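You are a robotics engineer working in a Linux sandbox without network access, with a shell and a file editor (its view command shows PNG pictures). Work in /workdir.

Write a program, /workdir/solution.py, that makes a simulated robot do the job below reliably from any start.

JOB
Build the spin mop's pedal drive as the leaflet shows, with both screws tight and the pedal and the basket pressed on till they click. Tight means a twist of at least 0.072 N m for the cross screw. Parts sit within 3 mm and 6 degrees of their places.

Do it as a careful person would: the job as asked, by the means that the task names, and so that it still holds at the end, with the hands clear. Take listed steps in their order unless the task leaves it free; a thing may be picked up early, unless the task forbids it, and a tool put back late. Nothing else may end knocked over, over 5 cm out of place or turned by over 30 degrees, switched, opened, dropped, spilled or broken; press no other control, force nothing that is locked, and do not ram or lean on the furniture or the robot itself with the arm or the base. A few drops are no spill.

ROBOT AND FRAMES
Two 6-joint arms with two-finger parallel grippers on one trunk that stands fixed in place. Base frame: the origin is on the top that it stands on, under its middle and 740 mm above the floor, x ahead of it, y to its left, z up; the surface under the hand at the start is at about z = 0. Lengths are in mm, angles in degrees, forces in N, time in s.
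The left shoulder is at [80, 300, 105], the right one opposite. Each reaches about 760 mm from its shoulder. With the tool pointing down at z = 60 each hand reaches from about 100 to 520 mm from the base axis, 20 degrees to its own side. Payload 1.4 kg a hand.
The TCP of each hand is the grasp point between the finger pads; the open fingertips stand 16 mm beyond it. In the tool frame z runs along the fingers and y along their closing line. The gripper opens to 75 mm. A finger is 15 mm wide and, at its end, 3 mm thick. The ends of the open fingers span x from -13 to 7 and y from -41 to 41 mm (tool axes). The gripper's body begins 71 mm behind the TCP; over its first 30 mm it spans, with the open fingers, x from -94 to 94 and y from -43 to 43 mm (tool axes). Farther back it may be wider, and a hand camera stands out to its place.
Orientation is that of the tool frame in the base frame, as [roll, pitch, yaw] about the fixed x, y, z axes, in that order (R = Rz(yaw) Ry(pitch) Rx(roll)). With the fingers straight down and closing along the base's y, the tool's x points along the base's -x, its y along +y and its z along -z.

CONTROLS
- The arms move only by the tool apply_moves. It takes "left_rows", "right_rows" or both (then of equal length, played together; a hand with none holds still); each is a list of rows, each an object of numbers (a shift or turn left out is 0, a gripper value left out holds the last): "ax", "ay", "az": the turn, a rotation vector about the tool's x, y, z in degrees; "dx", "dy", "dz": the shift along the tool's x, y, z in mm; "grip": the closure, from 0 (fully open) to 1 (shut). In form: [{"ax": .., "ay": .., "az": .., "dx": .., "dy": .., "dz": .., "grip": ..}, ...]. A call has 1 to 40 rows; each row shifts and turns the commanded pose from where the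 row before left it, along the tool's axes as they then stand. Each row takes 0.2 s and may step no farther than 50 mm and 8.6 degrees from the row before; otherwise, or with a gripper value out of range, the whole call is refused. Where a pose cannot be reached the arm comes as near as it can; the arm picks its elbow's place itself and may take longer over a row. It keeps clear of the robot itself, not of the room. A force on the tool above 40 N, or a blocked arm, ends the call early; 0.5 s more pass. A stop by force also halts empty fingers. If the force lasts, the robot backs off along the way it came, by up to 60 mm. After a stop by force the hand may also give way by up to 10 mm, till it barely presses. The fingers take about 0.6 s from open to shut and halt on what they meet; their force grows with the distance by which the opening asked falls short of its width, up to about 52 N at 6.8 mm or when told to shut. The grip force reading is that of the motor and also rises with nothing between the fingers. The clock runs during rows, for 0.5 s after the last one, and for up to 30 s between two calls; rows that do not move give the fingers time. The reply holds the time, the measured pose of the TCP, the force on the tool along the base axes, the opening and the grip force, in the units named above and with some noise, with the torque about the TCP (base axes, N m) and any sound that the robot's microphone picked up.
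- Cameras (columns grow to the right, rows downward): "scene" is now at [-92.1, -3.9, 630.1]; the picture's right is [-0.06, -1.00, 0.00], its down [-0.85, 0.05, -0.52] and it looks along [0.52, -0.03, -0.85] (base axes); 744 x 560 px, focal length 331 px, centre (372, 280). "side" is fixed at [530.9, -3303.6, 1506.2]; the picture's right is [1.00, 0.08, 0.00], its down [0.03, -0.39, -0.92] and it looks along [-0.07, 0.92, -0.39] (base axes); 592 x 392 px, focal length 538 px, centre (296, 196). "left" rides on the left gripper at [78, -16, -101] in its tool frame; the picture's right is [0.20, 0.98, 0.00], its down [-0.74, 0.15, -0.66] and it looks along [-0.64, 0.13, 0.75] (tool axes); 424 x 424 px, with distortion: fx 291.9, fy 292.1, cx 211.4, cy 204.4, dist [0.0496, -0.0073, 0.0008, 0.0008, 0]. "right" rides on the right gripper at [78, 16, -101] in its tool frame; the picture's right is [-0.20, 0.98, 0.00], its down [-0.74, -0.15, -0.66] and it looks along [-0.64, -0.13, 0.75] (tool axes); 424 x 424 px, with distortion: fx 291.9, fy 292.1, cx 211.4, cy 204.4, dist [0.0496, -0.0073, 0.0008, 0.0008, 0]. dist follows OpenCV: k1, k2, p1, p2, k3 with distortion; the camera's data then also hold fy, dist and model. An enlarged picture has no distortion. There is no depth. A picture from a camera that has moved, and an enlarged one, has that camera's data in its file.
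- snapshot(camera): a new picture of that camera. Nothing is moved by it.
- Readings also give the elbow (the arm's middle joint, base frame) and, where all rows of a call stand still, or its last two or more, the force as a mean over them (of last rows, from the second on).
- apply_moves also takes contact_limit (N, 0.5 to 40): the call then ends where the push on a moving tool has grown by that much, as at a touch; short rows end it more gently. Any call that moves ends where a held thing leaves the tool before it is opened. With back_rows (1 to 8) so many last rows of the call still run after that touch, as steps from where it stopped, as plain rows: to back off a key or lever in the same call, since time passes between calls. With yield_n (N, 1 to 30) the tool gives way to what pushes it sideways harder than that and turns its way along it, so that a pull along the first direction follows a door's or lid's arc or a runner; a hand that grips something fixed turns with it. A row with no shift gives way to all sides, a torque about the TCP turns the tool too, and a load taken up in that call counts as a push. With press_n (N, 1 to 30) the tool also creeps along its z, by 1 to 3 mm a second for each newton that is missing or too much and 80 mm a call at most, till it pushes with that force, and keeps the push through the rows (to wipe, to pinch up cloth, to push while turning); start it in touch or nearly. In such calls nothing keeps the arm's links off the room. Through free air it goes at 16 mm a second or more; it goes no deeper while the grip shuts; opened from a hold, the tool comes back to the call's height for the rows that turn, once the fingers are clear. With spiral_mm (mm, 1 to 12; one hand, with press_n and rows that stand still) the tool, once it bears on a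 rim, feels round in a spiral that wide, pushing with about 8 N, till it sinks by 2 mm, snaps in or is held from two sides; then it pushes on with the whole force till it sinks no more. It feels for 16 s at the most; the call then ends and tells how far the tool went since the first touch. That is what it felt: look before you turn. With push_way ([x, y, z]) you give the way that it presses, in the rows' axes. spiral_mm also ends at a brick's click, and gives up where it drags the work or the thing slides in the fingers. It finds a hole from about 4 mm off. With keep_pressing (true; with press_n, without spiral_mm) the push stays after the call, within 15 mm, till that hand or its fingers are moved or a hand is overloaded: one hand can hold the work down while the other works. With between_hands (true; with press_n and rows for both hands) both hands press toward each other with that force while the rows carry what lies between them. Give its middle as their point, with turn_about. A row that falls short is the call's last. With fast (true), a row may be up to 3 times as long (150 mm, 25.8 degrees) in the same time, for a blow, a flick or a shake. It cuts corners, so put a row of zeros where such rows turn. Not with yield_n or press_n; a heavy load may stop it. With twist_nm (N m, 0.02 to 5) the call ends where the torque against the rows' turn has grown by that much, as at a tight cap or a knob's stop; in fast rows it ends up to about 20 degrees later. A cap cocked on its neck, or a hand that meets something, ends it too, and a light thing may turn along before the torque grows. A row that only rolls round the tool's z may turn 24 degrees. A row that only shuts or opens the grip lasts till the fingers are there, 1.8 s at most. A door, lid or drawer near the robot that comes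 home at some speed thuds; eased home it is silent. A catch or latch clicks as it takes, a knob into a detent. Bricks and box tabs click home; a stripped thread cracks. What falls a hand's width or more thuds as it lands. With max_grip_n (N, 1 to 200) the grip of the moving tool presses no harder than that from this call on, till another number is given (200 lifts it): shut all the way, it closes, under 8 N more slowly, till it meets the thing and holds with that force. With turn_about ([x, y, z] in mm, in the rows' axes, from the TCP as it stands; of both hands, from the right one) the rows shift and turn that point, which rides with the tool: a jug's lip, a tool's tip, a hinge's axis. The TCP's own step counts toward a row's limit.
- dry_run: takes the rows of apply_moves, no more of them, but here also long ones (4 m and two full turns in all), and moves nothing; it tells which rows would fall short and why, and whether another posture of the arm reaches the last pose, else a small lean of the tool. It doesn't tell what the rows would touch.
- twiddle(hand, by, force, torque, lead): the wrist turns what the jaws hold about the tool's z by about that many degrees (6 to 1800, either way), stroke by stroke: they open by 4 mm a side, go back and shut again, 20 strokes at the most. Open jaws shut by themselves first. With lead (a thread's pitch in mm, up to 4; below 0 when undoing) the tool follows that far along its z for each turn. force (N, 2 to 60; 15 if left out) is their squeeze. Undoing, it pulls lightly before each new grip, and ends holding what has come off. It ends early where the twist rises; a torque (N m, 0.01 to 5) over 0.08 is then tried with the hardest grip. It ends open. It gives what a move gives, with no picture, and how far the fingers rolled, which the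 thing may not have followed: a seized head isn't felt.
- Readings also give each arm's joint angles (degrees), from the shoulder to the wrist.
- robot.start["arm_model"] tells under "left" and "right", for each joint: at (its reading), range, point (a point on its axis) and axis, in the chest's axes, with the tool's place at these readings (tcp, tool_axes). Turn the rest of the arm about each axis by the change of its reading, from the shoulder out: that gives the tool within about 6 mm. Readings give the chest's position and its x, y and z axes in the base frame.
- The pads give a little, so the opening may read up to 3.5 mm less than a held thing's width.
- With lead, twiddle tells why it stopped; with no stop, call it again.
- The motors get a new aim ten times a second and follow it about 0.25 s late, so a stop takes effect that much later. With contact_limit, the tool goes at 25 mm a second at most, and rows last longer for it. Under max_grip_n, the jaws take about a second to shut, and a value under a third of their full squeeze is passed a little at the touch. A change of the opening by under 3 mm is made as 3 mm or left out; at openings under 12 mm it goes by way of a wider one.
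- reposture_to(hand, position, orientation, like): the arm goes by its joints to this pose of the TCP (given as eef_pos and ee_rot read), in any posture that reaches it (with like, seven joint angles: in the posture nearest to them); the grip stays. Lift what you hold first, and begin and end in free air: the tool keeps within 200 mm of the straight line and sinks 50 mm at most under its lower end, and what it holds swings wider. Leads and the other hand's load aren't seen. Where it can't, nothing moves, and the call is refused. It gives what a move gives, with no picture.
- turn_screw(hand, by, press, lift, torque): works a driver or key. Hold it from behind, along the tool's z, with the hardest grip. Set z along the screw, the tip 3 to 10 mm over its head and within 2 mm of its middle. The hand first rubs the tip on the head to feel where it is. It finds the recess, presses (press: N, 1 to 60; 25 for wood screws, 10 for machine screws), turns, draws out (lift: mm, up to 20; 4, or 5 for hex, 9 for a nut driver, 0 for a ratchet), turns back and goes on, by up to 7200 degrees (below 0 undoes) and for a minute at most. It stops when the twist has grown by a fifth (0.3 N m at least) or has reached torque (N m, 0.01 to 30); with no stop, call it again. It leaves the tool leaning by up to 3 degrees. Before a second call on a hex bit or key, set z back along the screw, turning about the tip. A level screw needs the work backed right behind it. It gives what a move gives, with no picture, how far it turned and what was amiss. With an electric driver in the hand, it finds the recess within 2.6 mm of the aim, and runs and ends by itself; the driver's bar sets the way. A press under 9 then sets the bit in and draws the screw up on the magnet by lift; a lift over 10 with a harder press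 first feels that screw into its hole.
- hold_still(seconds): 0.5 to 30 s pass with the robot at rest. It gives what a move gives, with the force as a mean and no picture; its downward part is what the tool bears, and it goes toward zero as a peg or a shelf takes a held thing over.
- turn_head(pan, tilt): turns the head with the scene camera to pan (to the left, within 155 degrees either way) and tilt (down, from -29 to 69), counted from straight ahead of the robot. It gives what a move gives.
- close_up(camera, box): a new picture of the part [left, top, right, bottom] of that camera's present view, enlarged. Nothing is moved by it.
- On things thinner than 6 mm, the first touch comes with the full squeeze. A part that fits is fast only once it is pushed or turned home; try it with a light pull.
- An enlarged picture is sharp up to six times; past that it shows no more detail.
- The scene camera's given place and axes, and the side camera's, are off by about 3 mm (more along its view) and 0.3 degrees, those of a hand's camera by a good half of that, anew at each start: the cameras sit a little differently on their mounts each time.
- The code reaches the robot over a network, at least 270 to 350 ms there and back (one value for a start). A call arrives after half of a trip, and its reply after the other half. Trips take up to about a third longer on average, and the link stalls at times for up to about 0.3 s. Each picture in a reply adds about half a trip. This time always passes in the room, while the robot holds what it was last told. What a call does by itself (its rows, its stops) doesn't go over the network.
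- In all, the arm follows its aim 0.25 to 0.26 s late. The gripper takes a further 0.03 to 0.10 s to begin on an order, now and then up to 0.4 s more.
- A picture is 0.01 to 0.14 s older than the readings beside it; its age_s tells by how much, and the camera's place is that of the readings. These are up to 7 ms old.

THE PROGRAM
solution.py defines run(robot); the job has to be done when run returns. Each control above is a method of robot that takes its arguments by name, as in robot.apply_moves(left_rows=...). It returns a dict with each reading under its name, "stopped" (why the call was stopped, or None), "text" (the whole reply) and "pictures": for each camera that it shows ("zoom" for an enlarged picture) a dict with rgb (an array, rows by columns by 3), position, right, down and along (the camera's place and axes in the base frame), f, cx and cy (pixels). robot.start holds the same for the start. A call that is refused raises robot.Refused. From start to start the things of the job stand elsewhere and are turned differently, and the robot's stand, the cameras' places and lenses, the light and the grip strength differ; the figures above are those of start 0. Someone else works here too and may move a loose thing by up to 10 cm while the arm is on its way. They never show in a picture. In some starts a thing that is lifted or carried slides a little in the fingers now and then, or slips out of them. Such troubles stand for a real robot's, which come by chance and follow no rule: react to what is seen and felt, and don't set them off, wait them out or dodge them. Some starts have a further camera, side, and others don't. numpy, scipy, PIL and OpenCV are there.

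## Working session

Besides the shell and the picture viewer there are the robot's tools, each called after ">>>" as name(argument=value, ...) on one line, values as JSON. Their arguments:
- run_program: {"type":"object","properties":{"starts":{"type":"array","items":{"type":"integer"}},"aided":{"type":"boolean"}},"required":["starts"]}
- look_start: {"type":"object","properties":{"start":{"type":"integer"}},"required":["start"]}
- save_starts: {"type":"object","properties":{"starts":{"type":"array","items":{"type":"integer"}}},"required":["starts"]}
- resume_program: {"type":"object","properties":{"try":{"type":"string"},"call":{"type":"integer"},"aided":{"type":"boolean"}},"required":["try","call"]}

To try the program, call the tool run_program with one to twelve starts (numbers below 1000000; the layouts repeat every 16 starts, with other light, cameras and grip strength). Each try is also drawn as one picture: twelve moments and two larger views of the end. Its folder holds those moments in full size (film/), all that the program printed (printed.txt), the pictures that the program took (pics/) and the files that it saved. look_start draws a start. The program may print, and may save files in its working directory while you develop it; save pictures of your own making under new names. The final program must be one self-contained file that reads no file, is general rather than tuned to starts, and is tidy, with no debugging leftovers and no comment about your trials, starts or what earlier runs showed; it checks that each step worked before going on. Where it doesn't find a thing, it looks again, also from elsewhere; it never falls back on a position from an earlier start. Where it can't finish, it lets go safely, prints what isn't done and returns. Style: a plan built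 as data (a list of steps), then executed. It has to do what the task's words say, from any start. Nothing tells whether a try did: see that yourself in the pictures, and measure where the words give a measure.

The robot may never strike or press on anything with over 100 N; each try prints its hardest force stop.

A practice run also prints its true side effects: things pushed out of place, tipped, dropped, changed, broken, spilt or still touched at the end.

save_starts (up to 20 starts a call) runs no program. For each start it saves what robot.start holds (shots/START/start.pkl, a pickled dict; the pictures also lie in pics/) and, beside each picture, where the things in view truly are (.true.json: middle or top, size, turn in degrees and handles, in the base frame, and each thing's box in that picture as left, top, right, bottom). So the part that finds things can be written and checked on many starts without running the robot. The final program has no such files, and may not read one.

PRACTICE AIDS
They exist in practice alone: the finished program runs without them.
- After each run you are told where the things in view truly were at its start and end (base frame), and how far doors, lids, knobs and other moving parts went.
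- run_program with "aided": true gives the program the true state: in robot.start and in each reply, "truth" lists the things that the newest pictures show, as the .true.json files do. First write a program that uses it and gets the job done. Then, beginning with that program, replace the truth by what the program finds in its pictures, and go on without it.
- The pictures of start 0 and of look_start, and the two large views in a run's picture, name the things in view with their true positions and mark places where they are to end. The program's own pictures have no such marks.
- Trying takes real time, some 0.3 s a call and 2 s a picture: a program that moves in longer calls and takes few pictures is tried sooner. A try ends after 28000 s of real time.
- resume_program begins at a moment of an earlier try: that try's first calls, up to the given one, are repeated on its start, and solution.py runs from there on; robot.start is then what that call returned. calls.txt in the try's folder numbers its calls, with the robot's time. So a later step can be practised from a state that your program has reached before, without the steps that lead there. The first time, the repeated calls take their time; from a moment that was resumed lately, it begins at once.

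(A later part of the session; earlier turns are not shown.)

```bash
cd /workdir && cat src/i_bench.py src/j_move.py
```

```text
# ---------------------------------------------------------------- knowing where things are

@dataclass(eq=False)
class Thing:
    """'place' is its pose on the table, or in its parent (a thing or a hand) while it rides on that; None while it is not known."""
    name: str
    kind: Kind
    place: np.ndarray = None
    parent: object = None
    spot: int = None
    tried: list = field(default_factory=list)

    @property
    def root(self):
        """The thing that bears it, or it itself."""
        return self.parent.root if isinstance(self.parent, Thing) else self

    @property
    def pose(self):
        return self.place if self.parent is None else self.parent.pose @ self.place

    @property
    def middle(self):
        return carry(self.pose, self.kind.shape.centre)

    def turned(self, axis, most, step=2.0):
        """Its pose, and those turned about an axis through its middle by up to 'most' degrees either way."""
        angles = radians(np.arange(0, most + 0.1, step))
        turns = pose(Rotation.from_rotvec(np.outer(np.r_[angles, -angles[1:]], axis)).as_matrix())
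        return pose(at=self.middle) @ turns @ pose(at=-self.middle) @ self.pose

    def put(self, place, parent=None):
        self.place, self.parent, self.spot = place, parent, None


def peaks(image, most, floor):
    """The rows and columns of an image's highest local maxima."""
    found = np.argwhere((image == cv2.dilate(image, np.ones((9, 9), np.uint8))) & (image > floor))
    return found[np.argsort(-image[tuple(found.T)])][:most]


def paint(mask, view, points):
    """Fills the outline that the points have in the view."""
    ahead = carry(inv(view.pose), points)
    ahead = ahead[ahead[:, 2] > 10]
    if len(ahead) > 2:
        cv2.fillConvexPoly(mask, cv2.convexHull(view.pixel(ahead).clip(-2e4, 2e4).round().astype(np.int32)), 1)


class Bench:
    """The robot's arms and cameras, and what they have found out about the things on the table."""
    GOOD = 0.6

    def __init__(self, robot):
        self.robot, self.model, self.clutter = robot, Calibration(robot.start), Clutter()
        self.arms = {hand: Arm(robot, hand, self.model) for hand in SIDES}
        self.lenses = {name: View(robot.start["pictures"][name], np.eye(4)) for name in ("scene", *SIDES)}
        table = kinds()
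        self.things = {name: Thing(name, table[name.rstrip(" 12")]) for name in (
            "leaflet", "housing", "cover", "basket", "white gear", "yellow gear", "spindle", "bar", "pedal", "screwdriver",
            "block", "rest", "spring", "screw 1", "screw 2")}
        self.things["spring"].put(shift(z=SPRING_ON_REST), self.things["rest"])

    def known(self, *but):
        return [thing for thing in self.things.values() if thing.place is not None and thing.root.place is not None and thing not in but]

    def obstacles(self, arm, *but, parked=True):
        """What is in the way of an arm, with the other arm folded up or where it now is."""
        other = next(a for a in self.arms.values() if a is not arm)
        frames = self.model.frames(other.hand, FOLDED) if parked else other.frames
        centres, radii = arm_balls(frames)
        balls = gripper_balls(other.hand, other.width)[-21:]
        placed = [(thing.kind.blocks, thing.pose) for thing in self.known(arm.load, *but)] + [(KEEP_OUT, np.eye(4))]
        return Obstacles(placed, (np.r_[centres, carry(frames[-1], np.r_[balls[:, :3], [[-8, 0, -10], [-30, 0, -45]]])],
                                  np.r_[radii, balls[:, 3], 45, 55]), self.clutter)

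    # ------------------------------------------------------------ taking pictures

    def camera(self, name):
        arm = self.arms.get(name)
        return self.model.camera(name, arm.q, arm.slack) if arm else self.model.camera(name)

    def viewed(self, name, picture):
        where = self.camera(name)
        clouds = [cloud for hand, arm in self.arms.items() if hand != name for cloud in arm_outlines(arm.frames, hand, arm.width)]
        clouds += [solid.corners for solid in MAST]
        return View(picture, where, self.lenses[name].white, [carry(inv(where), cloud) for cloud in clouds], name)

    def zoomed(self, name, corner, size):
        box = np.r_[corner, corner + size].round(2).tolist()
        return self.robot.close_up(camera=name, box=box)["pictures"]["zoom"]

    def picture(self, name, centre=None, radius=None):
        """A view of a ball around this centre, as near as the camera has it, or all that the camera sees."""
        lens = self.lenses[name]
        size, middle = lens.size.astype(float), lens.size / 2
        if centre is not None:
            local = carry(inv(self.camera(name)), centre)
            spread = 2 * radius * lens.f * norm(local) / max(local[2], 30) ** 2
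            size, middle = size * np.clip(spread / size.min(), 1 / 6, 1), lens.pixel(local)
        return self.viewed(name, self.zoomed(name, np.clip(middle - size / 2, 0, lens.size - size), size))

    def overview(self):
        """The scene camera's whole view, at twice the size."""
        half = self.lenses["scene"].size / 2
        tiles = [[self.zoomed("scene", half * [i, j], half) for i in (0, 1)] for j in (0, 1)]
        return self.viewed("scene", dict(tiles[0][0], rgb=np.vstack([np.hstack([t["rgb"] for t in row]) for row in tiles])))

    def hiding(self, view, thing, at):
        """The shapes that may stand between the camera and a thing near this point."""
        eye, others = view.pose[:3, 3], []
        way = unit(at - eye)
        for other in self.known(thing):
            along = (other.middle - eye) @ way
            aside = norm(other.middle - eye - along * way)
            if aside < other.kind.shape.radius + thing.kind.shape.radius and along < norm(at - eye) + 100:
                others.append((other.kind.shape, other.pose))
        arm = self.arms.get(view.camera)
        return others + ([(fingers(arm.width), arm.pose)] if arm else [])

    # ------------------------------------------------------------ looking at things whose place is roughly known

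    def fitted(self, view, thing, starts, reach, spread):
        held = isinstance(thing.parent, Arm)
        others = self.hiding(view, thing, carry(starts[0], thing.kind.shape.centre))
        axes = thing.parent.pose[:3, :3] if thing.parent else np.eye(3)
        return locate(view, thing.kind.shape, starts, reach, spread, others, axes, level=not held)

    def best_twin(self, thing, found):
        """The best of the fits that are whole teeth apart."""
        kind, others = thing.kind, self.hiding(found.view, thing, carry(found.pose, thing.kind.shape.centre))
        twins = [fit(found.view, kind.shape, found.pose @ spin(k * kind.period / kind.twins), doubt(0.3, 0.5), 0, others)
                 for k in range(1, kind.twins)]
        return max([found] + twins, key=lambda f: f.edges)

    def note(self, thing, found):
        """Takes in a fit of a thing that rests on the table."""
        frame = levelled(found.pose @ inv(thing.kind.lie))
        if thing.spot is None or np.abs(to_twist(inv(self.model.spot(thing.spot)) @ frame) * [1, 1, 0, 0, 0, 50]).max() > self.error(found.view.camera):
            thing.spot = self.model.new_spot(frame, 20)
        covariance = found.covariance(thing.kind.shape)
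        arm = self.arms.get(found.view.camera)
        q, slack = (arm.q, arm.slack) if arm else (np.zeros(6), np.zeros(6))
        thing.place = self.model.add(Sighting(found.view.camera, q, slack, found.local, covariance, thing.spot, thing.kind.lie))
        found.view.pose = self.camera(found.view.camera)
        for other in self.known(thing):
            if other.spot is not None:
                other.place = self.model.spot(other.spot) @ other.kind.lie

    def error(self, camera):
        """How far off, in mm, a thing may seem to this camera, by how well it is calibrated."""
        postures = len({tuple(s.q.round(1)) for s in self.model.sightings if s.camera == camera})
        return 5 if camera == "scene" else (45, 22, 14, 10, 7)[min(postures, 4)]

    def sight(self, camera, thing, reach=8, view=None):
        """Looks at a thing where it should rest on the table. Tells whether it is there."""
        view = view or self.picture(camera, thing.middle, thing.kind.shape.radius + reach + 4)
        spread = doubt(max(2, reach / 3), [0.12 * reach + 0.5] * 2 + [3])
        found = self.fitted(view, thing, thing.turned(UP, 0.25 * reach), reach, spread)
        if self.GOOD / 2 < found.merit < 0.75:
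            found = max(found, self.fitted(view, thing, [found.pose], 2, spread), key=lambda f: f.merit)
        if found.merit > self.GOOD and found.share > 0.2:
            self.note(thing, found)
        return found.merit > self.GOOD

    def sight_rider(self, view, thing, starts, reach, spread):
        """Looks at a thing that is held or lies on another one, and takes over its pose there. Tells whether it is there."""
        found = self.fitted(view, thing, starts, reach, spread)
        if found.merit > self.GOOD:
            shape, start = thing.kind.shape, min(starts, key=lambda T: norm(to_twist(inv(T) @ found.pose) * [1, 1, 1, 50, 50, 50]))
            prior = np.linalg.inv(stiffness_of(shape, start, spread, thing.parent.pose[:3, :3]))
            step = prior @ np.linalg.solve(prior + found.covariance(shape), to_twist(inv(start) @ found.pose))
            thing.place = inv(thing.parent.pose) @ start @ from_twist(step)
        return found.merit > self.GOOD

    def find_mount(self, arm):
        """Finds where the hand's camera sits, from how it sees the fingers."""
        view = self.picture(arm.hand, arm.pose[:3, 3], arm.width / 2 + 22)
        found = locate(view, fingers(arm.width), [arm.pose], 6, doubt(3, 0.1), level=False)
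        if found.outline > 0.3:
            eye = inv(found.local)[:3, 3]
            self.model.add_mount(arm.hand, eye + FINGERS_SEEM_NEARER * unit(eye))

    # ------------------------------------------------------------ searching

    def silhouettes(self, view, *but):
        mask = np.zeros(view.raw.shape[:2], np.uint8)
        for thing in self.known(*but):
            for block in thing.kind.blocks[:1 if thing.name == "leaflet" else None]:
                paint(mask, view, carry(thing.pose, block.corners))
        return cv2.dilate(mask, np.ones((2 * int(view.f / 130) + 1,) * 2, np.uint8))

    def find_leaflet(self, view):
        """Finds the leaflet by its three rows of four teal pictures, and then by its outline."""
        teal = blurred((view.tinted("teal") > 0.25).astype(np.float32), view.f / 70)
        inside = [(x, 0, z) for x in (-150, -50, 50, 150) for z in (48, 135, 210)]
        outside = [(x, 0, z) for x in (-150, -50, 50, 150) for z in (0, 275)] + [(x, 0, z) for x in (-225, 225) for z in (48, 135, 210)]
        x, y, yaw = (grid.ravel() for grid in np.mgrid[200:900:16, -700:700:16, -1.6:1.6:0.1])
        poses = flat(x, y, yaw + np.arctan2(y, x) - pi / 2)
        column, row = view.project(carry(poses @ CARD, inside + outside)).clip(0, view.size - 1).astype(int).T
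        best = poses[np.argmax(teal[row[:12], column[:12]].mean(0) - teal[row[12:], column[12:]].mean(0))]
        leaflet = self.things["leaflet"]
        found = self.fitted(view, leaflet, [best @ spin(angle) for angle in radians([0, -3, 3, -6, 6])], 15, doubt([9, 9, 1], [0.3, 0.3, 3]))
        leaflet.put(levelled(found.pose if found.merit > 0.4 else best))

    def table_top(self, view, grid):
        """Which points of a level grid the view shows on the table: within the hull of the grey ground before the wall."""
        pixels = view.project(grid)
        seen = view.shows(pixels) & (carry(inv(self.things["leaflet"].pose), grid)[..., 1] < 100)
        grey = cv2.erode((seen & (sample(view.strange, pixels) == 0)).astype(np.uint8), np.ones((5, 5)))
        _, labels, stats, _ = cv2.connectedComponentsWithStats(grey)
        hull, areas = np.zeros_like(grey), stats[:, cv2.CC_STAT_AREA] * (np.arange(len(stats)) > 0)
        if areas.any():
            cv2.fillConvexPoly(hull, cv2.convexHull(cv2.findNonZero((areas > 0.2 * areas.max())[labels].astype(np.uint8))), 1)
        return seen & (hull > 0)

    def candidates(self, view, thing):
        """Places where the view shows a patch of about the thing's colour and size."""
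        shape = thing.kind.shape
        cell = max(1.5, shape.radius / 12)
        x, y = np.mgrid[-120:900:cell, -800:800:cell]
        grid = np.dstack([x, y, np.full(x.shape, carry(thing.kind.lie, shape.centre)[2])])
        pixels = view.project(grid)
        usable = self.table_top(view, grid) & (sample(self.silhouettes(view, thing), pixels) == 0)
        patch = sample(view.tinted(shape.colour) if shape.colour else view.speckle, pixels)
        if thing.name == "basket":
            patch = np.maximum(patch - 0.35, sample(view.speckle, pixels))
        width = shape.radius / cell
        crowd = blurred(patch if shape.colour else np.maximum(patch, sample(view.strange, pixels)), 1.1 * width)
        lumps = blurred(patch * usable, 0.4 * width) - (0.8 if shape.colour else 1.5) * crowd
        return [grid[i, j] for i, j in peaks(lumps * usable, 6, 0.03)]

    def stands_out(self, found, shape):
        """How much more the fitted outline of a metal thing is marked inside than the ground around it."""
        view, inside = found.view, np.zeros(found.view.raw.shape[:2], np.uint8)
        paint(inside, view, carry(found.pose, shape.corners))
        apart = cv2.distanceTransform(1 - inside, cv2.DIST_L2, 3) * found.local[2, 3] / view.f
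        marks = norm(np.dstack(slopes(blurred(view.rgb, 1.0))), axis=2) / (view.rgb.mean(2) + 0.1) > 0.04 + 2 * view.grain
        return marks[inside > 0].mean() - 3 * (marks | (view.strange > 0))[(apart > 2.5) & (apart < 6)].mean()

    def search(self, view, thing):
        """Looks for a thing all over the view, and at the likely places closely. Tells whether it was found."""
        kind, metal = thing.kind, thing.kind.shape.colour is None
        turns = spin(np.linspace(0, kind.period, int(kind.period / radians(15 if metal else 5)) + 1, endpoint=False))
        centre = carry(kind.lie, kind.shape.centre) * [1, 1, 0]
        for point in self.candidates(view, thing):
            rough = self.fitted(view, thing, shift(*point[:2]) @ turns @ pose(at=-centre) @ kind.lie, 0.4 * kind.shape.radius,
                                doubt([4, 4, 1], [0.4, 0.4, 4]))
            if rough.merit < (0.4 if metal else kind.least - 0.17):
                continue
            middle = carry(rough.pose, kind.shape.centre)
            near = self.picture(view.camera, middle, 1.3 * kind.shape.radius + 10)
            starts = shift(*middle) @ (turns if metal else turns[:1]) @ shift(*-middle) @ rough.pose
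            thing.put(rough.pose)
            found = self.fitted(near, thing, starts, 4, doubt([3, 3, 1.5], [0.6, 0.6, 4]))
            if found.share > 0.4 and found.merit > kind.least and (not metal or found.merit + self.stands_out(found, kind.shape) > 1.25):
                thing.put(found.pose)
                self.note(thing, self.best_twin(thing, found))
                return True
            thing.put(None)
        return False

    def has_gone(self, view, thing):
        """Whether the thing's place is in plain view, and it is not there."""
        shown = Edges(view, thing.kind.shape, thing.pose, self.hiding(view, thing, thing.middle)).share
        return shown > 0.35 and not self.sight(view.camera, thing, 6)

    def survey(self, view):
        """Checks the loose things that the view should show, searches for the missing ones and maps the rest."""
        if self.things["leaflet"].place is None:
            self.find_leaflet(view)
        loose = [thing for thing in self.things.values() if not thing.parent and thing.name != "leaflet"]
        for thing in loose:
            if thing.place is not None and self.has_gone(view, thing):
                thing.put(None)
        for thing in loose:
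            if thing.place is None:
                self.search(view, thing)
        self.clutter.update(view, view.strange, self.silhouettes(view))


# ---------------------------------------------------------------- finding ways for the arms

PAST_FINGERS = spin(radians(-17), 0)


def strain(q):
    """How ill postures suit fine work; infinite where they cannot be had."""
    margin, cramped = degrees(leeway(q)), np.maximum(-q[..., 1] - 0.1, 0) * 4
    return np.where(margin > 2.5, 12 / np.maximum(margin, 1) + (q[..., 4] / 0.7) ** 2 + (q[..., 5] / 2.5) ** 2 + cramped ** 2, np.inf)


class Mover(Bench):
    """Takes the hands from place to place, clear of everything."""

    def __init__(self, robot):
        super().__init__(robot)
        self.dice, self.working = np.random.default_rng(0), "left"

    def room(self, arm, obstacles, q, width, load=None):
        """The least room, beyond what it needs, that any part of the arm and of its load has in these postures."""
        frames, balls = self.model.frames(arm.hand, q), gripper_balls(arm.hand, width)
        if load:
            balls = np.r_[balls, np.pad(carry(load.place, load.kind.hull), ((0, 0), (0, 2)))]
        centres, radii = arm_balls(frames)
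        points = np.concatenate([carry(frames[-1], balls[:, :3]), centres[..., 3:, :]], -2)
        return obstacles.room(points, np.r_[balls[:, 3] + balls[:, 4], radii[3:] + 12]).min(-1)

    def margin(self, arm):
        return 12 + self.error(arm.hand) / 2

    def threaded(self, arm, postures):
        """A path through these postures, in steps that start and end gently."""
        dense = np.concatenate([np.linspace(a, b, 25)[1:] for a, b in zip(postures, postures[1:])])
        dense = gaussian_filter1d(np.r_[[postures[0]] * 4, dense, [postures[-1]] * 4], 1.0, axis=0, mode="nearest")
        poses = self.model.frames(arm.hand, dense)[-1]
        steps = to_twist(inv(poses[:-1]) @ poses[1:])
        way = np.r_[0, np.cumsum(np.maximum(norm(steps[:, :3], axis=1) / 44, norm(steps[:, 3:], axis=1) / radians(7.5)))]
        speeds = next(v for v in (np.minimum(1, np.minimum(np.arange(n) + 1, n - np.arange(n)) / 4) for n in count(1)) if v.sum() >= way[-1])
        return np.array([np.interp(np.cumsum(speeds) / speeds.sum() * way[-1], way, joint) for joint in dense.T]).T

    def way_to(self, arm, goal, width):
        """The lowest path to a posture that keeps a margin, which shrinks near its ends; None if every path is blocked."""
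        obstacles, margin = self.obstacles(arm, parked=False), self.margin(arm)
        ends = np.array([arm.q, goal])
        end_room = self.room(arm, obstacles, ends, width, arm.load)
        end_places = self.model.frames(arm.hand, ends)[-1][:, :3, 3]
        lifts = [ends - radians([0, angle, 0, -angle / 3, 0, 0]) for angle in (0, 7, 14, 24)]
        tucks = [lifts[2] + share * (FOLDED - lifts[2]) * [0, 1, 1, 1, 1, 0] for share in (0.35, 0.7, 1)]
        choices = [[ends[0], *vias, ends[1]] for vias in lifts] + [[ends[0], lifts[2][0], *vias, lifts[2][1], ends[1]] for vias in tucks]
        choices += [[ends[0], *vias, ends[1]] for vias in tucks]
        best, most = None, -margin
        for postures in choices:
            path = self.threaded(arm, postures)
            if leeway(path).min() < 0:
                continue
            dense = np.r_[path, (path + np.r_[[arm.q], path[:-1]]) / 2]
            away = norm(self.model.frames(arm.hand, dense)[-1][:, None, :3, 3] - end_places, axis=2)
            spare = (self.room(arm, obstacles, dense, width, arm.load) - np.minimum(margin, (end_room + 0.15 * away - 1).min(1))).min()
            if spare >= 0:
                return path
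            if spare > most and spare > -0.5 * margin:
                best, most = path, spare
        return best

    def travel(self, arm, goal, width=None):
        """Takes the arm to a posture, after the other one has made way."""
        for other in self.arms.values():
            if other is not arm and np.abs(other.q - FOLDED)[1:4].max() > 0.2:
                self.park(other)
        path = self.way_to(arm, goal, max(arm.width, width or 0))
        if path is None:
            raise Trouble(f"the {arm.hand} hand has no free way")
        self.working = arm.hand
        arm.follow(path, width)

    def park(self, arm, swing=0.0):
        goal = FOLDED + [swing, 0, 0, 0, 0, 0]
        if np.abs(arm.q - goal).max() > 0.03:
            path = self.way_to(arm, goal, arm.width)
            if path is None:
                raise Trouble(f"the {arm.hand} arm cannot be folded up")
            arm.follow(path)

    def vantage(self, arm, point, distances, novelty=0.0):
        """A posture from which the hand's camera looks at the point; 'novelty' favours those that differ from earlier ones."""
        n = 1500
        out = point - self.model.foot(arm.hand)[:3, 3]
        heading, pitch, roll = (radians(self.dice.uniform(*span, n)) for span in ((-75, 75), (12, 62), (135, 225)))
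        looks = turn(2, np.arctan2(out[1], out[0]) + heading - pi / 2) @ turn(0, pi + pitch) @ turn(2, roll)
        tools = pose(looks, point) @ shift(z=-self.dice.uniform(*distances, n)) @ PAST_FINGERS @ inv(self.model.mount(arm.hand))
        q = arm.joints_for(tools)
        q = q[(strain(q) < 3) & (lean_of(tools @ pose(DOWN)) < radians(40))][:300]
        q = q[self.room(arm, self.obstacles(arm), q, arm.width, arm.load) > self.margin(arm)] if len(q) else q
        if not len(q):
            raise Trouble(f"the {arm.hand} hand finds no place to look from")
        earlier = np.array([s.q for s in self.model.sightings if s.camera == arm.hand] or [arm.q])
        return q[np.argmin(strain(q) - novelty * norm((q[:, None] - earlier) * [1, 1.5, 1.5, 1.5, 1.5, 0.7], axis=2).min(1))]

    def acquaint(self, arm):
        """Calibrates an arm by looking at the larger things from several postures."""
        foot = self.model.foot(arm.hand)[:3, 3]
        marks = [thing for thing in self.known() if not thing.parent and thing.kind.shape.colour and thing.kind.shape.radius > 25]
        large = sorted((thing for thing in marks if thing.name in ("housing", "cover")), key=lambda thing: norm(thing.middle - foot))
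        large = [thing for thing in large if norm(thing.middle - foot) < 560] or large[:1]
        for k in range(7):
            if self.error(arm.hand) < 8:
                return
            target = large[k % len(large)]
            self.travel(arm, self.vantage(arm, target.middle, (210, 300), novelty=4.0 * (k > 0)), 30)
            self.find_mount(arm)
            view = self.picture(arm.hand)
            if self.sight(arm.hand, target, self.error(arm.hand), view):
                for thing in marks:
                    if thing is not target and norm(view.project(thing.middle) - view.centre) < 0.36 * view.size[0]:
                        self.sight(arm.hand, thing, 12, view)
        raise Trouble(f"the {arm.hand} hand's camera does not make out the housing")

    def take_stock(self, wanted):
        """Surveys the table from the head, with the arms swung aside for as long as a wanted thing is missing."""
        for swing in (0, 40, -35):
            for arm in self.arms.values():
                self.park(arm, radians(swing) * SIDES[arm.hand])
            self.survey(self.overview())
            if all(thing.root.place is not None for thing in wanted):
                break
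        for arm in self.arms.values():
            self.park(arm)
```

```bash
cd /workdir && cat src/k_hand.py src/l_hand.py
```

```text
# ---------------------------------------------------------------- choosing how to hold a thing

@dataclass
class Hold:
    """A way to move a thing: the arm, the grasp, the tool's pose in the thing's frame and the thing's pose at the end."""
    cost: float
    arm: Arm = None
    grasp: Grasp = None
    tool: np.ndarray = None
    goal: np.ndarray = None


def cheapest(holds):
    return min(holds, key=lambda hold: hold.cost, default=Hold(np.inf))


def backed_off(thing, tools, height):
    """The tool's poses, drawn back along the fingers till their tips are so high over the thing."""
    top = carry(thing.pose, thing.kind.shape.corners)[:, 2].max()
    return tools @ shift(z=np.maximum(top + height - carry(tools, [PAD_X, 0, TIP])[..., 2], 0) / np.minimum(tools[..., 2, 2], -0.3))


def awkward(arm, tools, others):
    """The cost of working at these poses, from which the tool must also get to the other ones."""
    q = arm.joints_for(tools)
    return strain(q) + 0.3 * strain(arm.joints_for(others)) + 2 * lean_of(tools @ pose(DOWN)) ** 2 + np.fmax(q[..., 1] - 0.9, 0)


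class Chooser(Mover):
    """Weighs the ways in which the hands could take a thing and set it down."""
    GAP, LET_GO, DETOUR = 5.0, 2.0, 4.0

    def crowded(self, arm, obstacles, tools, others, width):
        """The cost of having little room at these poses and on the way to the other ones."""
        ends = arm.joints_for(tools), arm.joints_for(others)
        room = np.min([self.room(arm, obstacles, ends[0] + share * (ends[1] - ends[0]), width) for share in (0, 0.4, 1)], axis=0)
        return np.where(room > -7, np.exp(-np.maximum(room, -7) / 2.5), np.inf)

    def pick_costs(self, arm, thing, grasp):
        """The cost of each of the grasp's poses; those near one that has failed cost more."""
        tools = thing.pose @ grasp.poses
        looks = backed_off(thing, tools, 30)
        costs = awkward(arm, tools, looks)
        can = np.isfinite(costs)
        if can.any():
            costs[can] += self.crowded(arm, self.obstacles(arm, thing), tools[can], looks[can], grasp.width + 2 * self.GAP)
        for hand, tool in thing.tried:
            costs += 3 * (hand == arm.hand) * np.exp(-(norm(to_twist(inv(tool) @ tools)[:, 3:], axis=1) / 0.6) ** 2)
        return costs

    def best_hold(self, arm, thing, grasp, pick_costs, goals, lift):
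        """The arm's cheapest way to take the thing and to let it down by 'lift' mm to one of the goals."""
        can, best = np.flatnonzero(np.isfinite(pick_costs)), Hold(np.inf)
        tools = goals[:, None] @ grasp.poses[can]
        costs = pick_costs[can] + awkward(arm, tools, raised(tools, lift))
        order = np.argsort(costs, axis=None)[:min(np.isfinite(costs).sum(), 1500)]
        obstacles = self.obstacles(arm, thing)
        for first in range(0, len(order), 100):
            i, j = np.unravel_index(order[first:first + 100], costs.shape)
            if costs[i[0], j[0]] > best.cost:
                break
            total = costs[i, j] + self.crowded(arm, obstacles, tools[i, j], raised(tools[i, j], lift), grasp.width + 2 * self.LET_GO)
            k = np.argmin(total)
            if total[k] < best.cost:
                best = Hold(total[k], arm, grasp, grasp.poses[can[j[k]]], goals[i[k]])
        return best

    def choose_hold(self, thing, goals, lift, grasp):
        return cheapest(self.best_hold(arm, thing, grasp, self.pick_costs(arm, thing, grasp), goals, lift) for arm in self.arms.values())

    def free_spots(self, thing, turns):
        """Poses in which the thing could lie on the table clear of all else, and the room that it would have there."""
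        cell, corner = 5.0, np.array([-100.0, -700.0])
        grid = np.dstack([np.dstack(np.indices((180, 280))) * cell + corner, np.full((180, 280), 20.0)])
        rooms = self.obstacles(self.arms["left"], thing).room(grid, 0, over_table=False)
        lying = pose(at=-carry(thing.kind.lie, thing.kind.shape.centre) * [1, 1, 0]) @ thing.kind.lie
        x, y = (axis.ravel() for axis in np.mgrid[140:480:20, -440:441:20])
        spots = (shift(x, y)[:, None] @ spin(np.linspace(0, 2 * pi, turns, endpoint=False)) @ lying).reshape(-1, 4, 4)
        i, j = np.moveaxis(((carry(spots, thing.kind.footprint)[..., :2] - corner) / cell).round().astype(int), -1, 0)
        room = rooms[i, j].min(1)
        return spots[room > 22], room[room > 22]

    def choose_relay(self, thing, goals, lift, last):
        """The best hold for laying the thing down on the table somewhere, from where the grasp 'last' takes it to a goal."""
        spots, room = self.free_spots(thing, 4 if last.yaws is ANY_WAY else 18)
        some = self.dice.permutation(len(spots))[:1200]
        spots, room, start = spots[some], room[some], (thing.place, thing.parent, thing.spot)
        picks = {(arm, grasp): self.pick_costs(arm, thing, grasp) for arm in self.arms.values() for grasp in thing.kind.grasps}

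        def costs_at_spots(arm, grasp, before):
            few = np.argsort(before)[:24]
            tools = spots[:, None] @ grasp.poses[few]
            return (awkward(arm, tools, raised(tools, 40)) + before[few]).min(1)

        ends = goals[:, None] @ last.poses
        costs = np.min([costs_at_spots(*way, before) for way, before in picks.items()], axis=0) + np.exp(2 - room / 15)
        costs += np.min([costs_at_spots(arm, last, awkward(arm, ends, raised(ends, lift)).min(0)) for arm in self.arms.values()], axis=0)
        holds, tried, thing.tried = [], thing.tried, []
        for spot in spots[np.argsort(costs)[:min(20, np.isfinite(costs).sum())]]:
            holds.append(cheapest(self.best_hold(arm, thing, grasp, before, spot[None], 40) for (arm, grasp), before in picks.items()))
            thing.put(spot)
            holds[-1].cost += self.choose_hold(thing, goals, lift, last).cost + self.DETOUR
            thing.place, thing.parent, thing.spot = start
        thing.tried = tried
        return cheapest(holds)
# ---------------------------------------------------------------- taking and setting down

class Lost(Trouble):
    """A thing is not where it was thought to be."""

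    def __init__(self, thing):
        super().__init__(f"the {thing.name} is not where it was seen")
        self.thing = thing


class Handler(Chooser):
    """Picks things up and brings them somewhere."""
    IN_HAND, ASTRAY = doubt([1.2, 0.5, 1.0], [1.5, 3, 3]), doubt([2, 2, 2], 4)

    def see(self, arm, thing, reach):
        if not self.sight(arm.hand, thing, reach) and not self.sight(arm.hand, thing, 2 * reach + 6):
            raise Lost(thing)

    def see_spring(self, view):
        """Finds how the spring lies on its rest, and how its coil is turned."""
        spring, rest = self.things["spring"], self.things["rest"]
        others, rolls = self.hiding(view, spring, spring.middle), radians(np.arange(0, 360, 24))
        starts = rest.pose @ shift(x=np.array([-1, 1])[:, None], z=SPRING_ON_REST) @ spin(rolls, 1)
        found = max((fit(view, spring_shape(), T, doubt([0.6, 0.2, 0.2], [0.5, 8, 1]), 0.6, others, rest.pose[:3, :3])
                     for T in starts.reshape(-1, 4, 4)), key=lambda f: f.merit)
        place = inv(rest.pose) @ found.pose
        say('spring', found.merit, place[:3, 3], degrees(np.arctan2(place[0, 2], place[2, 2])))
        if found.merit < 0.4:
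            raise Lost(spring)
        spring.kind.shape, spring.place = spring_shape(np.arctan2(place[0, 2], place[2, 2])), shift(np.clip(place[0, 3], -1, 1), 0, SPRING_ON_REST)

    def see_before_pick(self, arm, thing, reach):
        self.see(arm, thing.root, reach)
        if thing.parent:
            view = self.picture(arm.hand, thing.middle, thing.kind.shape.radius + 6)
            if thing.parent.name == "rest":
                self.see_spring(view)
            elif not self.sight_rider(view, thing, [thing.pose], 3, self.ASTRAY):
                raise Lost(thing)

    def see_load(self, arm):
        """Finds how the load sits in the fingers."""
        thing = arm.load
        for reach, spread in ((3, self.IN_HAND), (10, 4 * self.IN_HAND)):
            view = self.picture(arm.hand, thing.middle, thing.kind.shape.radius + reach + 3)
            if arm.grips and self.sight_rider(view, thing, [thing.pose], reach, spread):
                return
        if not arm.grips:
            raise Trouble(f"the {thing.name} has slipped from the fingers")

    def reach_for(self, thing, hold):
        """Brings the open fingers around the thing. Fingertips that are to be near the table feel their way down to it."""
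        arm, grasp = hold.arm, hold.grasp
        pinch, width = carry(inv(hold.tool), grasp.centre), grasp.width + 2 * self.GAP
        self.acquaint(arm)
        thing.tried.append((arm.hand, thing.pose @ hold.tool))
        if (thing.pose @ hold.tool)[2, 0] < -0.45:
            self.travel(arm, self.vantage(arm, thing.middle, (170, 220)), width)
            self.see_before_pick(arm, thing, 12)
        self.travel(arm, arm.joints_for(backed_off(thing, thing.pose @ hold.tool, 30)), width)
        self.see_before_pick(arm, thing, 12)
        arm.hover(thing.pose @ hold.tool, 14)
        self.see_before_pick(arm, thing, 4)
        target = thing.pose @ hold.tool
        arm.settle(target, pinch, within=0.6)
        short = arm.sink(raised(target, -6), pinch, 1.0) - 6 if isinstance(grasp, HeadGrasp) else arm.sink(target, pinch)
        say('pick short', short, 'miss', carry(inv(target) @ arm.pose, pinch) - pinch)

    def pick(self, thing, hold):
        arm, grasp = hold.arm, hold.grasp
        self.reach_for(thing, hold)
        arm.grasp = grasp
        arm.set_fingers(0, grasp.force)
        say('closed', arm.width)
        if not arm.grips:
            self.withdraw(arm, thing, self.GAP)
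            raise Trouble(f"the fingers missed the {thing.name}")
        held = inv(arm.pose) @ thing.pose
        twist = to_twist(held @ hold.tool)[3:] * [0, 1, 0]
        arm.load = thing
        thing.put(pose(at=carry(held, grasp.centre) * [1, 0, 1]) @ from_twist(np.r_[0, 0, 0, twist])
                  @ pose(at=-carry(inv(hold.tool), grasp.centre)) @ inv(hold.tool), arm)
        arm.line(raised(arm.pose, 25), 8)
        self.see_load(arm)

    def withdraw(self, arm, thing, gap):
        arm.relax()
        arm.set_fingers(arm.grasp.width + 2 * gap)
        arm.rise(12)
        arm.line(backed_off(thing, arm.pose, 25), 6)

    def let_go(self, arm, parent):
        thing, arm.load = arm.load, None
        thing.put(inv(parent.pose) @ thing.pose if parent else levelled(thing.pose @ inv(thing.kind.lie)) @ thing.kind.lie, parent)
        self.withdraw(arm, thing, self.LET_GO)

    def lay_down(self, arm, place):
        thing = arm.load
        self.travel(arm, arm.joints_for(raised(place, 40) @ inv(thing.place)))
        self.see_load(arm)
        arm.hover(place @ inv(thing.place), 9)
        arm.sink(raised(place, -3) @ inv(thing.place), thing.place[:3, 3], 1.0)
        self.let_go(arm, None)
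        thing.tried.clear()
        self.see(arm, thing, 8)

    def put_aside(self, arm):
        """Lays the load on the handiest free place of the table."""
        thing = arm.load
        spots, room = self.free_spots(thing, 18)
        tools = spots @ inv(thing.place)
        costs = awkward(arm, tools, raised(tools, 40)) + np.exp(2 - room / 15) + norm(spots[:, :3, 3] - thing.middle, axis=1) / 300
        few = np.argsort(costs)[:min(200, np.isfinite(costs).sum())]
        if not len(few):
            raise Trouble(f"there is no room to lay the {thing.name} down")
        costs = costs[few] + self.crowded(arm, self.obstacles(arm), tools[few], raised(tools[few], 40), arm.width + 2 * self.LET_GO)
        tried = list(thing.tried)
        self.lay_down(arm, spots[few[np.argmin(costs)]])
        thing.tried = tried

    def fetch(self, thing, goals, lift, grasp):
        """Takes the thing in a hand so that it can get to one of the goals, by way of the table if need be."""
        for _ in range(3):
            hold = self.choose_hold(thing, goals, lift, grasp)
            relay = self.choose_relay(thing, goals, lift, grasp) if hold.cost > 9 and thing.name != "spring" else Hold(np.inf)
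            say(thing.name, 'direct', hold.cost, 'relay', relay.cost)
            if hold.cost < relay.cost:
                self.pick(thing, hold)
                return hold
            if relay.arm is None:
                break
            self.pick(thing, relay)
            self.lay_down(relay.arm, relay.goal)
        raise Trouble(f"no hand can bring the {thing.name} to its place")
```

```bash
cd /workdir && cat src/m_job.py; cat dev/m3.py; cat dev/hook.py; cat dev/build.py; cat dev/sub.py
```

```text
# ---------------------------------------------------------------- putting the drive together

@dataclass
class Step:
    """One line of the plan. A part's seat is given on its host, with the number of turns about z that suit it alike, the
    height over it at which the part first meets something, the height from which it is let down, and the part it must fit to."""
    text: str
    action: object
    part: str
    host: str = "housing"
    seat: tuple = None
    turns: int = 1
    entry: float = 0.0
    lift: float = 0.0
    mate: str = None


class Builder(Handler):
    """Does the steps of the plan."""
    SEATED, NUDGES = doubt([1.5, 1.5, 0.2], [0.2, 0.2, 2]), ((0, 0), (0, 0), (0.9, 0), (-0.9, 0), (0, 0.9), (0, -0.9))

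    def seats(self, step):
        """The poses on its host in which a part fits to its mate as that now lies."""
        at, phase = np.array(step.seat), 0.0
        mate = self.things.get(step.mate)
        if mate and mate.parent is self.things[step.host]:
            yaw = yaw_of(mate.place)
            phase = {"spindle": pi + pi / 12 - yaw * 22 / 12, "white gear": pi / 28 - (yaw - pi) * 10 / 28,
                     "basket": yaw + SQUARE_PHASE}.get(step.part, 0.0)
            if step.part == "spring":
                at[1] = (carry(mate.place, [0, 57, 0])[1] + INNER_WALL) / 2
            if step.part in ("pedal", "basket"):
                at[:2] = carry(mate.place, [*(PEG if step.part == "pedal" else (0, 0)), 0])[:2]
        return shift(*at) @ spin(phase + np.linspace(0, 2 * pi, step.turns, endpoint=False))

    def seat(self, step):
        """That seat which is turned most like the part."""
        seats, now = self.seats(step), inv(self.things[step.host].pose) @ self.things[step.part].pose
        return seats[np.argmin(np.abs(wrap(yaw_of(seats) - yaw_of(now))))]

    def offset(self, step):
        """The part's shift and turn from its seat."""
        return to_twist(inv(self.things[step.host].pose @ self.seat(step)) @ self.things[step.part].pose)

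    # ------------------------------------------------------------ the work's place

    def site_costs(self, sites, plan):
        """Roughly how awkward the plan would be with the housing at these poses."""
        total = np.zeros(len(sites))
        for step in (step for step in plan if step.seat):
            thing, seats = self.things[step.part], self.seats(step)
            goals = sites[:, None] @ seats[::max(1, len(seats) // 4)]
            upright = shift(*step.seat) @ spin(np.arange(6) * pi / 3) @ pose(DOWN, [0, 0, 45 if step.host == "cover" else 20])
            turning = np.min([np.sort(awkward(arm, sites[:, None] @ upright, raised(sites[:, None] @ upright, 25)))[:, :3].mean(1)
                              for arm in self.arms.values()], axis=0)
            costs = [np.minimum(turning, 10) + 6]
            for arm in self.arms.values() if thing.place is not None else ():
                picks = self.pick_costs(arm, thing, thing.kind.grasps[0])
                few = np.argsort(picks)[:10]
                tools = goals[:, :, None] @ thing.kind.grasps[0].poses[few]
                costs.append((picks[few] + awkward(arm, tools, raised(tools, step.lift))).min((1, 2)))
            total += np.min(costs, axis=0) + (np.minimum(turning, 50) if step.part[:5] in ("screw", "pedal", "baske") else 0)
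        return total

    def draw_near(self, step, plan):
        """Sets the housing where the hands can work on it from straight above."""
        housing = self.things["housing"]
        sites, room = self.free_spots(housing, 12)
        some = self.dice.permutation(len(sites))[:900]
        costs = self.site_costs(np.r_[[housing.pose], sites[some]], plan) + np.r_[-4, np.exp(3 - room[some] / 12)]
        order = np.argsort(costs)
        say('sites', len(sites), 'stay', costs[0], 'best', costs[order[:3]], [(sites[some[k - 1]][:2, 3].round().tolist(), round(degrees(yaw_of(sites[some[k - 1]])))) for k in order[:1]])
        for k in order[:30]:
            if k == 0:
                return
            hold = self.choose_hold(housing, sites[some[k - 1]][None], 40, housing.kind.grasps[0])
            if hold.cost < 12:
                self.pick(housing, hold)
                return self.lay_down(hold.arm, hold.goal)

    # ------------------------------------------------------------ putting parts in

    def inspect(self, thing, starts, spread):
        """Looks at a part on the assembly, from where the working hand is or else from better places."""
        arm = self.arms[self.working]
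        for again in range(3):
            local = carry(inv(self.camera(arm.hand)), thing.middle)
            if again or norm(local) > 260 or norm(local[:2]) > 0.6 * local[2]:
                self.travel(arm, self.vantage(arm, thing.middle, (160, 210), novelty=2.0 * again))
            self.see(arm, thing.root, 6)
            view = self.picture(arm.hand, thing.middle, thing.kind.shape.radius + 8)
            if self.sight_rider(view, thing, thing.parent.pose @ starts, 3, spread):
                return True
        return False

    def inspect_mate(self, step):
        mate = self.things[step.mate]
        turns = radians(np.arange(-45, 45, 6) if step.part == "basket" else np.zeros(1))
        if not self.inspect(mate, mate.place @ spin(turns), self.SEATED):
            raise Trouble(f"the {mate.name} cannot be made out")

    def over(self, arm, step, height, nudge=(0, 0)):
        """The tool's pose that has the load so high over its seat."""
        return raised(self.things[step.host].pose @ shift(*nudge) @ self.seat(step), height) @ inv(arm.load.place)

    def bring(self, step, grasp=None):
        """Fetches the part and holds it over its seat. Gives the arm."""
        thing, host = self.things[step.part], self.things[step.host]
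        if step.mate:
            self.inspect_mate(step)
        hold = self.fetch(thing, host.pose @ self.seats(step), step.lift, grasp or thing.kind.grasps[0])
        arm = hold.arm
        self.travel(arm, arm.joints_for(raised(hold.goal, step.lift) @ inv(thing.place)))
        self.see_load(arm)
        self.see(arm, host.root, 8)
        say(step.part, arm.hand, 'tilt', degrees(lean_of(arm.pose @ pose(DOWN))), 'q', degrees(arm.q).round())
        return arm

    def line_up(self, arm, step, height, nudge=(0, 0)):
        """Brings the load to where the shoulder alone lets it down to this height over its seat."""
        arm.hover(self.over(arm, step, height, nudge), 5)
        self.see(arm, self.things[step.host].root, 4)
        arm.settle(self.over(arm, step, height, nudge), arm.load.place[:3, 3], arm.load.kind.shape.radius)
        say('lined up', height, rel(self, step))

    def sink_to(self, arm, step, height):
        """Lets the load down towards this height over its seat, and gives the height at which it stays."""
        stays = height + arm.sink(self.over(arm, step, height), arm.load.place[:3, 3])
        say('sunk', height, rel(self, step), arm.force)
        return stays

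    def thread_on(self, arm, step, depth):
        """Lets the load down till it is that deep past its first contact, trying anew while it catches on something."""
        for nudge in self.NUDGES:
            self.line_up(arm, step, step.entry, nudge)
            if self.sink_to(arm, step, step.entry - depth - 3) < step.entry - depth:
                return
            arm.rise(8)
            self.see_load(arm)
        raise Trouble(f"the {step.part} does not go into its place")

    def confirm(self, step, play=(2.5, 2.5)):
        """Checks that the part lies on its seat."""
        thing, released = self.things[step.part], self.things[step.part].place
        seen = self.inspect(thing, np.array([self.seat(step)]), self.SEATED)
        say('confirm', seen, rel(self, step))
        if not seen or (np.abs(self.offset(step)[:2]) > play).any():
            thing.place = released
            raise Trouble(f"the {step.part} does not lie on its seat")

    def lay_bar(self, step, plan):
        """Lets the bar into its channel and slides it to the front stop, which leaves room for the spring."""
        arm = self.bring(step)
        self.thread_on(arm, step, 2.5)
        arm.line(self.over(arm, step, 0.2, (0, -4.5)), 1.5, free=False)
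        self.let_go(arm, self.things["housing"])
        self.confirm(step, (2.5, 6))

    def lay_spring(self, step, plan):
        """Lays the spring behind the bar. One that can only be taken by its ends is let fall the last few mm."""
        spring, housing = self.things["spring"], self.things["housing"]
        across, endwise = spring.kind.grasps
        if self.choose_hold(spring, housing.pose @ self.seats(step), step.lift, across).cost > 25:
            step = replace(step, seat=np.add(step.seat, [0, 0, 4]), entry=step.entry - 4)
            across = endwise
        arm = self.bring(step, across)
        self.thread_on(arm, step, step.entry - 2)
        self.let_go(arm, housing)
        self.confirm(plan[0], (2.5, 4))

    def mount_gear(self, step, plan):
        """Threads a gear on its pin, and turns it to and fro while its teeth stand on those of its neighbours."""
        arm = self.bring(step)
        self.thread_on(arm, step, 3)
        arm.line(self.over(arm, step, 6), 2.5, free=False)
        height = self.sink_to(arm, step, -3)
        for angle in radians([7, -14, 25, -36, 45, -50]):
            if height < 3:
                break
            gear = pose(at=arm.load.pose[:3, 3])
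            arm.line(raised(gear @ spin(angle) @ inv(gear) @ arm.pose, -2.5), 12, free=False)
            height = self.sink_to(arm, step, -3)
        self.let_go(arm, self.things["housing"])
        self.confirm(step)

    def close_cover(self, step, plan):
        """Lets the cover down over the spindle. From then on it is the cover that shows where the assembly is."""
        cover, housing = self.things["cover"], self.things["housing"]
        arm = self.bring(step)
        self.thread_on(arm, step, 3)
        arm.line(self.over(arm, step, 9), 2.5, free=False)
        self.see_load(arm)
        self.thread_on(arm, replace(step, entry=3), 1.5)
        self.let_go(arm, housing)
        self.confirm(step)
        top, under = levelled(cover.pose), housing.pose
        cover.kind.lie = shift(z=step.seat[2])
        cover.put(top @ cover.kind.lie)
        housing.put(inv(cover.pose) @ under, cover)

    def drop_screw(self, step, plan):
        """Stands a screw in its hole."""
        arm = self.bring(step)
        self.thread_on(arm, step, 2)
        self.let_go(arm, self.things["cover"])
        self.confirm(step)

    def press_on(self, step, plan):
        """Sets a part on its peg and presses ever harder till it clicks."""
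        arm = self.bring(step)
        thing = arm.load
        self.thread_on(arm, step, 2)
        _dump(self, step.part + ' on')
        point = thing.pose[:3, 3]
        posture = arm.q - np.eye(6)[1] * self.offset(step)[2] / arm.levers(point)[2, 1]
        for force in range(5, 36, 5):
            arm.push(posture, thing.pose[:3, 3], -force * UP)
            say('press', force, rel(self, step), arm.force, 'lag', degrees(arm.q - arm.aim), 'tau', arm.force @ arm.levers(thing.pose[:3, 3]) / 1000)
        self.see_load(arm)
        self.let_go(arm, self.things["housing"])
        self.confirm(step)


PLAN = [
    Step("set the housing down within easy reach", Builder.draw_near, "housing"),
    Step("lay the toothed bar in its channel", Builder.lay_bar, "bar", seat=(CHANNEL_X, -42, 4.7), entry=5, lift=33),
    Step("lay the spring behind the bar", Builder.lay_spring, "spring", seat=(-52.5, 28, 10.7), turns=2, entry=8, lift=35, mate="bar"),
    Step("put the yellow gear on the middle pin", Builder.mount_gear, "yellow gear",
         seat=(PINS["yellow gear"], AXLE_Y, 4.8), turns=24, entry=27, lift=48),
    Step("put the red spindle on the end pin", Builder.mount_gear, "spindle",
         seat=(PINS["spindle"], AXLE_Y, 4.8), turns=12, entry=22, lift=48, mate="yellow gear"),
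    Step("put the white gear on the first pin", Builder.mount_gear, "white gear",
         seat=(PINS["white gear"], AXLE_Y, 4.8), turns=28, entry=27, lift=48, mate="yellow gear"),
    Step("put the cover on", Builder.close_cover, "cover", seat=(0, 0, 12.9), entry=33, lift=72),
    Step("stand the first screw in its hole", Builder.drop_screw, "screw 1", "cover", (*POSTS[0], 17.1), turns=36, entry=8, lift=33),
    Step("stand the second screw in its hole", Builder.drop_screw, "screw 2", "cover", (*POSTS[1], 17.1), turns=36, entry=8, lift=33),
    Step("press the pedal on till it clicks", Builder.press_on, "pedal", seat=(-50.1, -86, 14.25), turns=2, entry=9, lift=36, mate="bar"),
    Step("press the basket on till it clicks", Builder.press_on, "basket",
         seat=(PINS["spindle"], AXLE_Y, 50.8), turns=4, entry=18, lift=38, mate="spindle"),
]
def rel(b,step):
    x=b.offset(step); return np.r_[x[:3],degrees(x[3:])].round(1)
def run(robot):
    first=0
    if _BLOB: b=_restore(Builder,robot,_BLOB); first=int(_LABEL.split()[0])
    else: b=Builder(robot); b.survey(b.overview()); b.take_stock([b.things[s.part] for s in PLAN])
    for k,step in list(enumerate(PLAN))[first:]:
        _dump(b,f'{k} {step.part}')
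        if b.things[step.part].place is None: b.take_stock([b.things[step.part]])
        step.action(b,step,PLAN[k:])
    _dump(b,'end')
# ---------------------------------------------------------------- DEV HOOK
import pickle as _pk, time as _time, base64 as _b64, zlib as _zl, traceback as _tb
np.set_printoptions(precision=2, suppress=True, linewidth=200)
class _Dev:
    n = 0; t = 0; fits = []; calls = []; states = {}; log = None; truth = []; pics = {}
def say(*a):
    if _Dev.log is None: _Dev.log = open('log.txt', 'w')
    print(f'[{_Dev.n} {_Dev.t:.0f}s]', *a, file=_Dev.log, flush=True)
class _Spy:
    def __init__(s, robot): s._r, s.start, s.Refused = robot, robot.start, robot.Refused
    def __getattr__(s, name):
        def call(**k):
            r = getattr(s._r, name)(**k); _Dev.n += 1; _Dev.t = r.get('t', _Dev.t)
            if name != 'close_up':
                _Dev.calls.append((_Dev.n, name, {a: b for a, b in k.items() if 'rows' not in a}, {a: b for a, b in r.items() if a not in ('pictures', 'truth')}))
                odd = {a: b for a, b in r.items() if b and a not in ('t', 'text', 'pictures', 'truth') and not a.startswith(('left_', 'right_', 'chest', 'head')) and 'allow a turn' not in a}
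                if odd: say('  reply', name, odd)
            else:
                r['pictures']['zoom']['n'] = _Dev.n; _Dev.pics[_Dev.n] = cv2.imencode('.jpg', r['pictures']['zoom']['rgb'], [cv2.IMWRITE_JPEG_QUALITY, 93, cv2.IMWRITE_JPEG_SAMPLING_FACTOR, cv2.IMWRITE_JPEG_SAMPLING_FACTOR_444])[1]
                if 'truth' in r: _Dev.truth.append((_Dev.n, r['truth']))
            return r
        return call
_view_init = View.__init__
def _vi(self, picture, *a, **k):
    _view_init(self, picture, *a, **k); self.n = picture.get('n', -1)
View.__init__ = _vi
_fitted = Bench.fitted
def _f(self, view, thing, starts, reach, spread, *a, **k):
    f = _fitted(self, view, thing, starts, reach, spread, *a, **k)
    if view.size[0] < 800:
        arm = self.arms.get(view.camera)
        _Dev.fits.append(dict(n=view.n, name=thing.name, cam=view.camera, f=view.f, centre=view.centre, pose=view.pose, white=view.white, covers=[c.astype(np.float32) for c in view.covers],
            starts=np.array(starts), reach=reach, spread=spread, found=f.pose, merit=(f.outline, f.edges, f.share), held=isinstance(thing.parent, Arm),
            axes=thing.parent.pose[:3, :3] if thing.parent else np.eye(3), others=[(t.name, t.pose) for t in self.known(thing)], hand=arm and (arm.width, arm.pose)))
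        c = thing.kind.shape.centre; d = carry(f.pose, c) - carry(starts[0], c); r = degrees(Rotation.from_matrix(f.pose[:3, :3] @ starts[0][:3, :3].T).as_rotvec())
        if isinstance(thing.parent, Arm): d, r = d @ thing.parent.pose[:3, :3], r @ thing.parent.pose[:3, :3]
        if view.camera != 'scene' or f.merit > .55: say(f'  fit {view.camera} {thing.name}{" (held)" if isinstance(thing.parent, Arm) else ""} {f.outline:.2f}/{f.edges:.2f} sh{f.share:.2f} d', d.round(1), 'r', r.round(1))
    return f
Bench.fitted = _f
_send = Arm.send
def _s(self, aims, *a, **k):
    ok = _send(self, aims, *a, **k); _Dev.calls[-1][2].update(hand=self.hand, aim=aims[-1], q=self.q, rows=len(aims), tool=self.pose); return ok
Arm.send = _s
def _dump(b, label):
    key = lambda p: None if p is None else ('arm', p.hand) if isinstance(p, Arm) else ('thing', p.name)
    plain = lambda o, *skip: {k: v for k, v in vars(o).items() if k not in skip}
    _Dev.states[label] = _pk.dumps(dict(n=_Dev.n, model=plain(b.model, 'sightings'), sightings=[vars(s) for s in b.model.sightings], clutter=np.packbits(b.clutter.taken),
        arms={h: dict(plain(a, 'robot', 'model', 'load', 'reply', 'grasp'), load=a.load and a.load.name, grasp=a.grasp and (a.grasp.width,)) for h, a in b.arms.items()},
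        things={k: dict(plain(t, 'kind', 'parent'), parent=key(t.parent), lie=t.kind.lie) for k, t in b.things.items()},
        lenses={k: dict(f=v.f, cx=v.centre[0] + .5, cy=v.centre[1] + .5, size=v.size, white=v.white) for k, v in b.lenses.items()},
        rest=plain(b, 'robot', 'model', 'clutter', 'arms', 'things', 'lenses')))
    say('=== STATE', label)
def _restore(cls, robot, blob):
    S = _pk.loads(blob); b = cls.__new__(cls); b.robot = robot; _Dev.n = S['n']
    b.model = Calibration.__new__(Calibration); vars(b.model).update(S['model']); b.model.sightings = [Sighting(**s) for s in S['sightings']]
    b.clutter = Clutter(); b.clutter.taken = np.unpackbits(S['clutter'])[:b.clutter.taken.size].reshape(Clutter.SIZE) > 0
    b.clutter.apart = cv2.distanceTransform((~b.clutter.taken).astype(np.uint8), cv2.DIST_L2, 5).clip(0, 250) * Clutter.CELL
    b.lenses = {k: View(dict(v, rgb=np.zeros((*v['size'][::-1], 3), np.uint8)), np.eye(4), v['white']) for k, v in S['lenses'].items()}
    table = kinds(); b.things = {k: Thing(k, table[k.rstrip(' 12')]) for k in S['things']}; b.arms = {}
    for h, a in S['arms'].items():
        arm = b.arms[h] = Arm(robot, h, b.model); vars(arm).update(a); arm.load = b.things.get(a['load']); arm.grasp = a.get('grasp') and Grasp(None, 0, a['grasp'][0], ())
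    for k, t in S['things'].items():
        vars(b.things[k]).update(t); b.things[k].kind.lie = t.get('lie', b.things[k].kind.lie); p = t['parent']; b.things[k].parent = p and (b.arms if p[0] == 'arm' else b.things)[p[1]]
    vars(b).update(S['rest']); return b
def _save():
    _pk.dump(dict(fits=_Dev.fits, calls=_Dev.calls, states=_Dev.states, truth=_Dev.truth, pics=_Dev.pics), open('log.pkl', 'wb'))
def _guard(f):
    def run(robot):
        t0 = _time.process_time()
        try: f(_Spy(robot))
        except Exception: say(_tb.format_exc()); print(_tb.format_exc().strip().split(chr(10))[-1])
        say('cpu', _time.process_time() - t0); _save()
    return run
"""build.py [dev main file] [try state-label]   (no args: the final program)"""
import sys,glob,pickle,base64,zlib
src='\n\n'.join(open(f).read().strip('\n')+'\n' for f in sorted(glob.glob('/workdir/src/[a-z]_*.py')))
if len(sys.argv)>1:
    src+='\n\n'+open('/workdir/dev/hook.py').read()+'\n_BLOB = None\n'
    if len(sys.argv)>2:
        blob=pickle.load(open(f'/workdir/runs/{sys.argv[2]}/log.pkl','rb'))['states'][sys.argv[3]]
        src+=f"_LABEL = {sys.argv[3]!r}\n_BLOB = _zl.decompress(_b64.b64decode({base64.b64encode(zlib.compress(blob))!r}))\n"
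        print('resume at call',pickle.loads(blob)['n'])
    src+=open('/workdir/dev/'+sys.argv[1]).read()+'\nrun = _guard(run)\n'
compile(src,'solution.py','exec'); open('/workdir/solution.py','w').write(src)
def sub(p,*pairs):
    p='/workdir/'+(p if '/' in p else 'src/'+p); s=open(p).read()
    for a,b in zip(pairs[::2],pairs[1::2]):
        assert a in s,(p,a); s=s.replace(a,b)
    open(p,'w').write(s)
```

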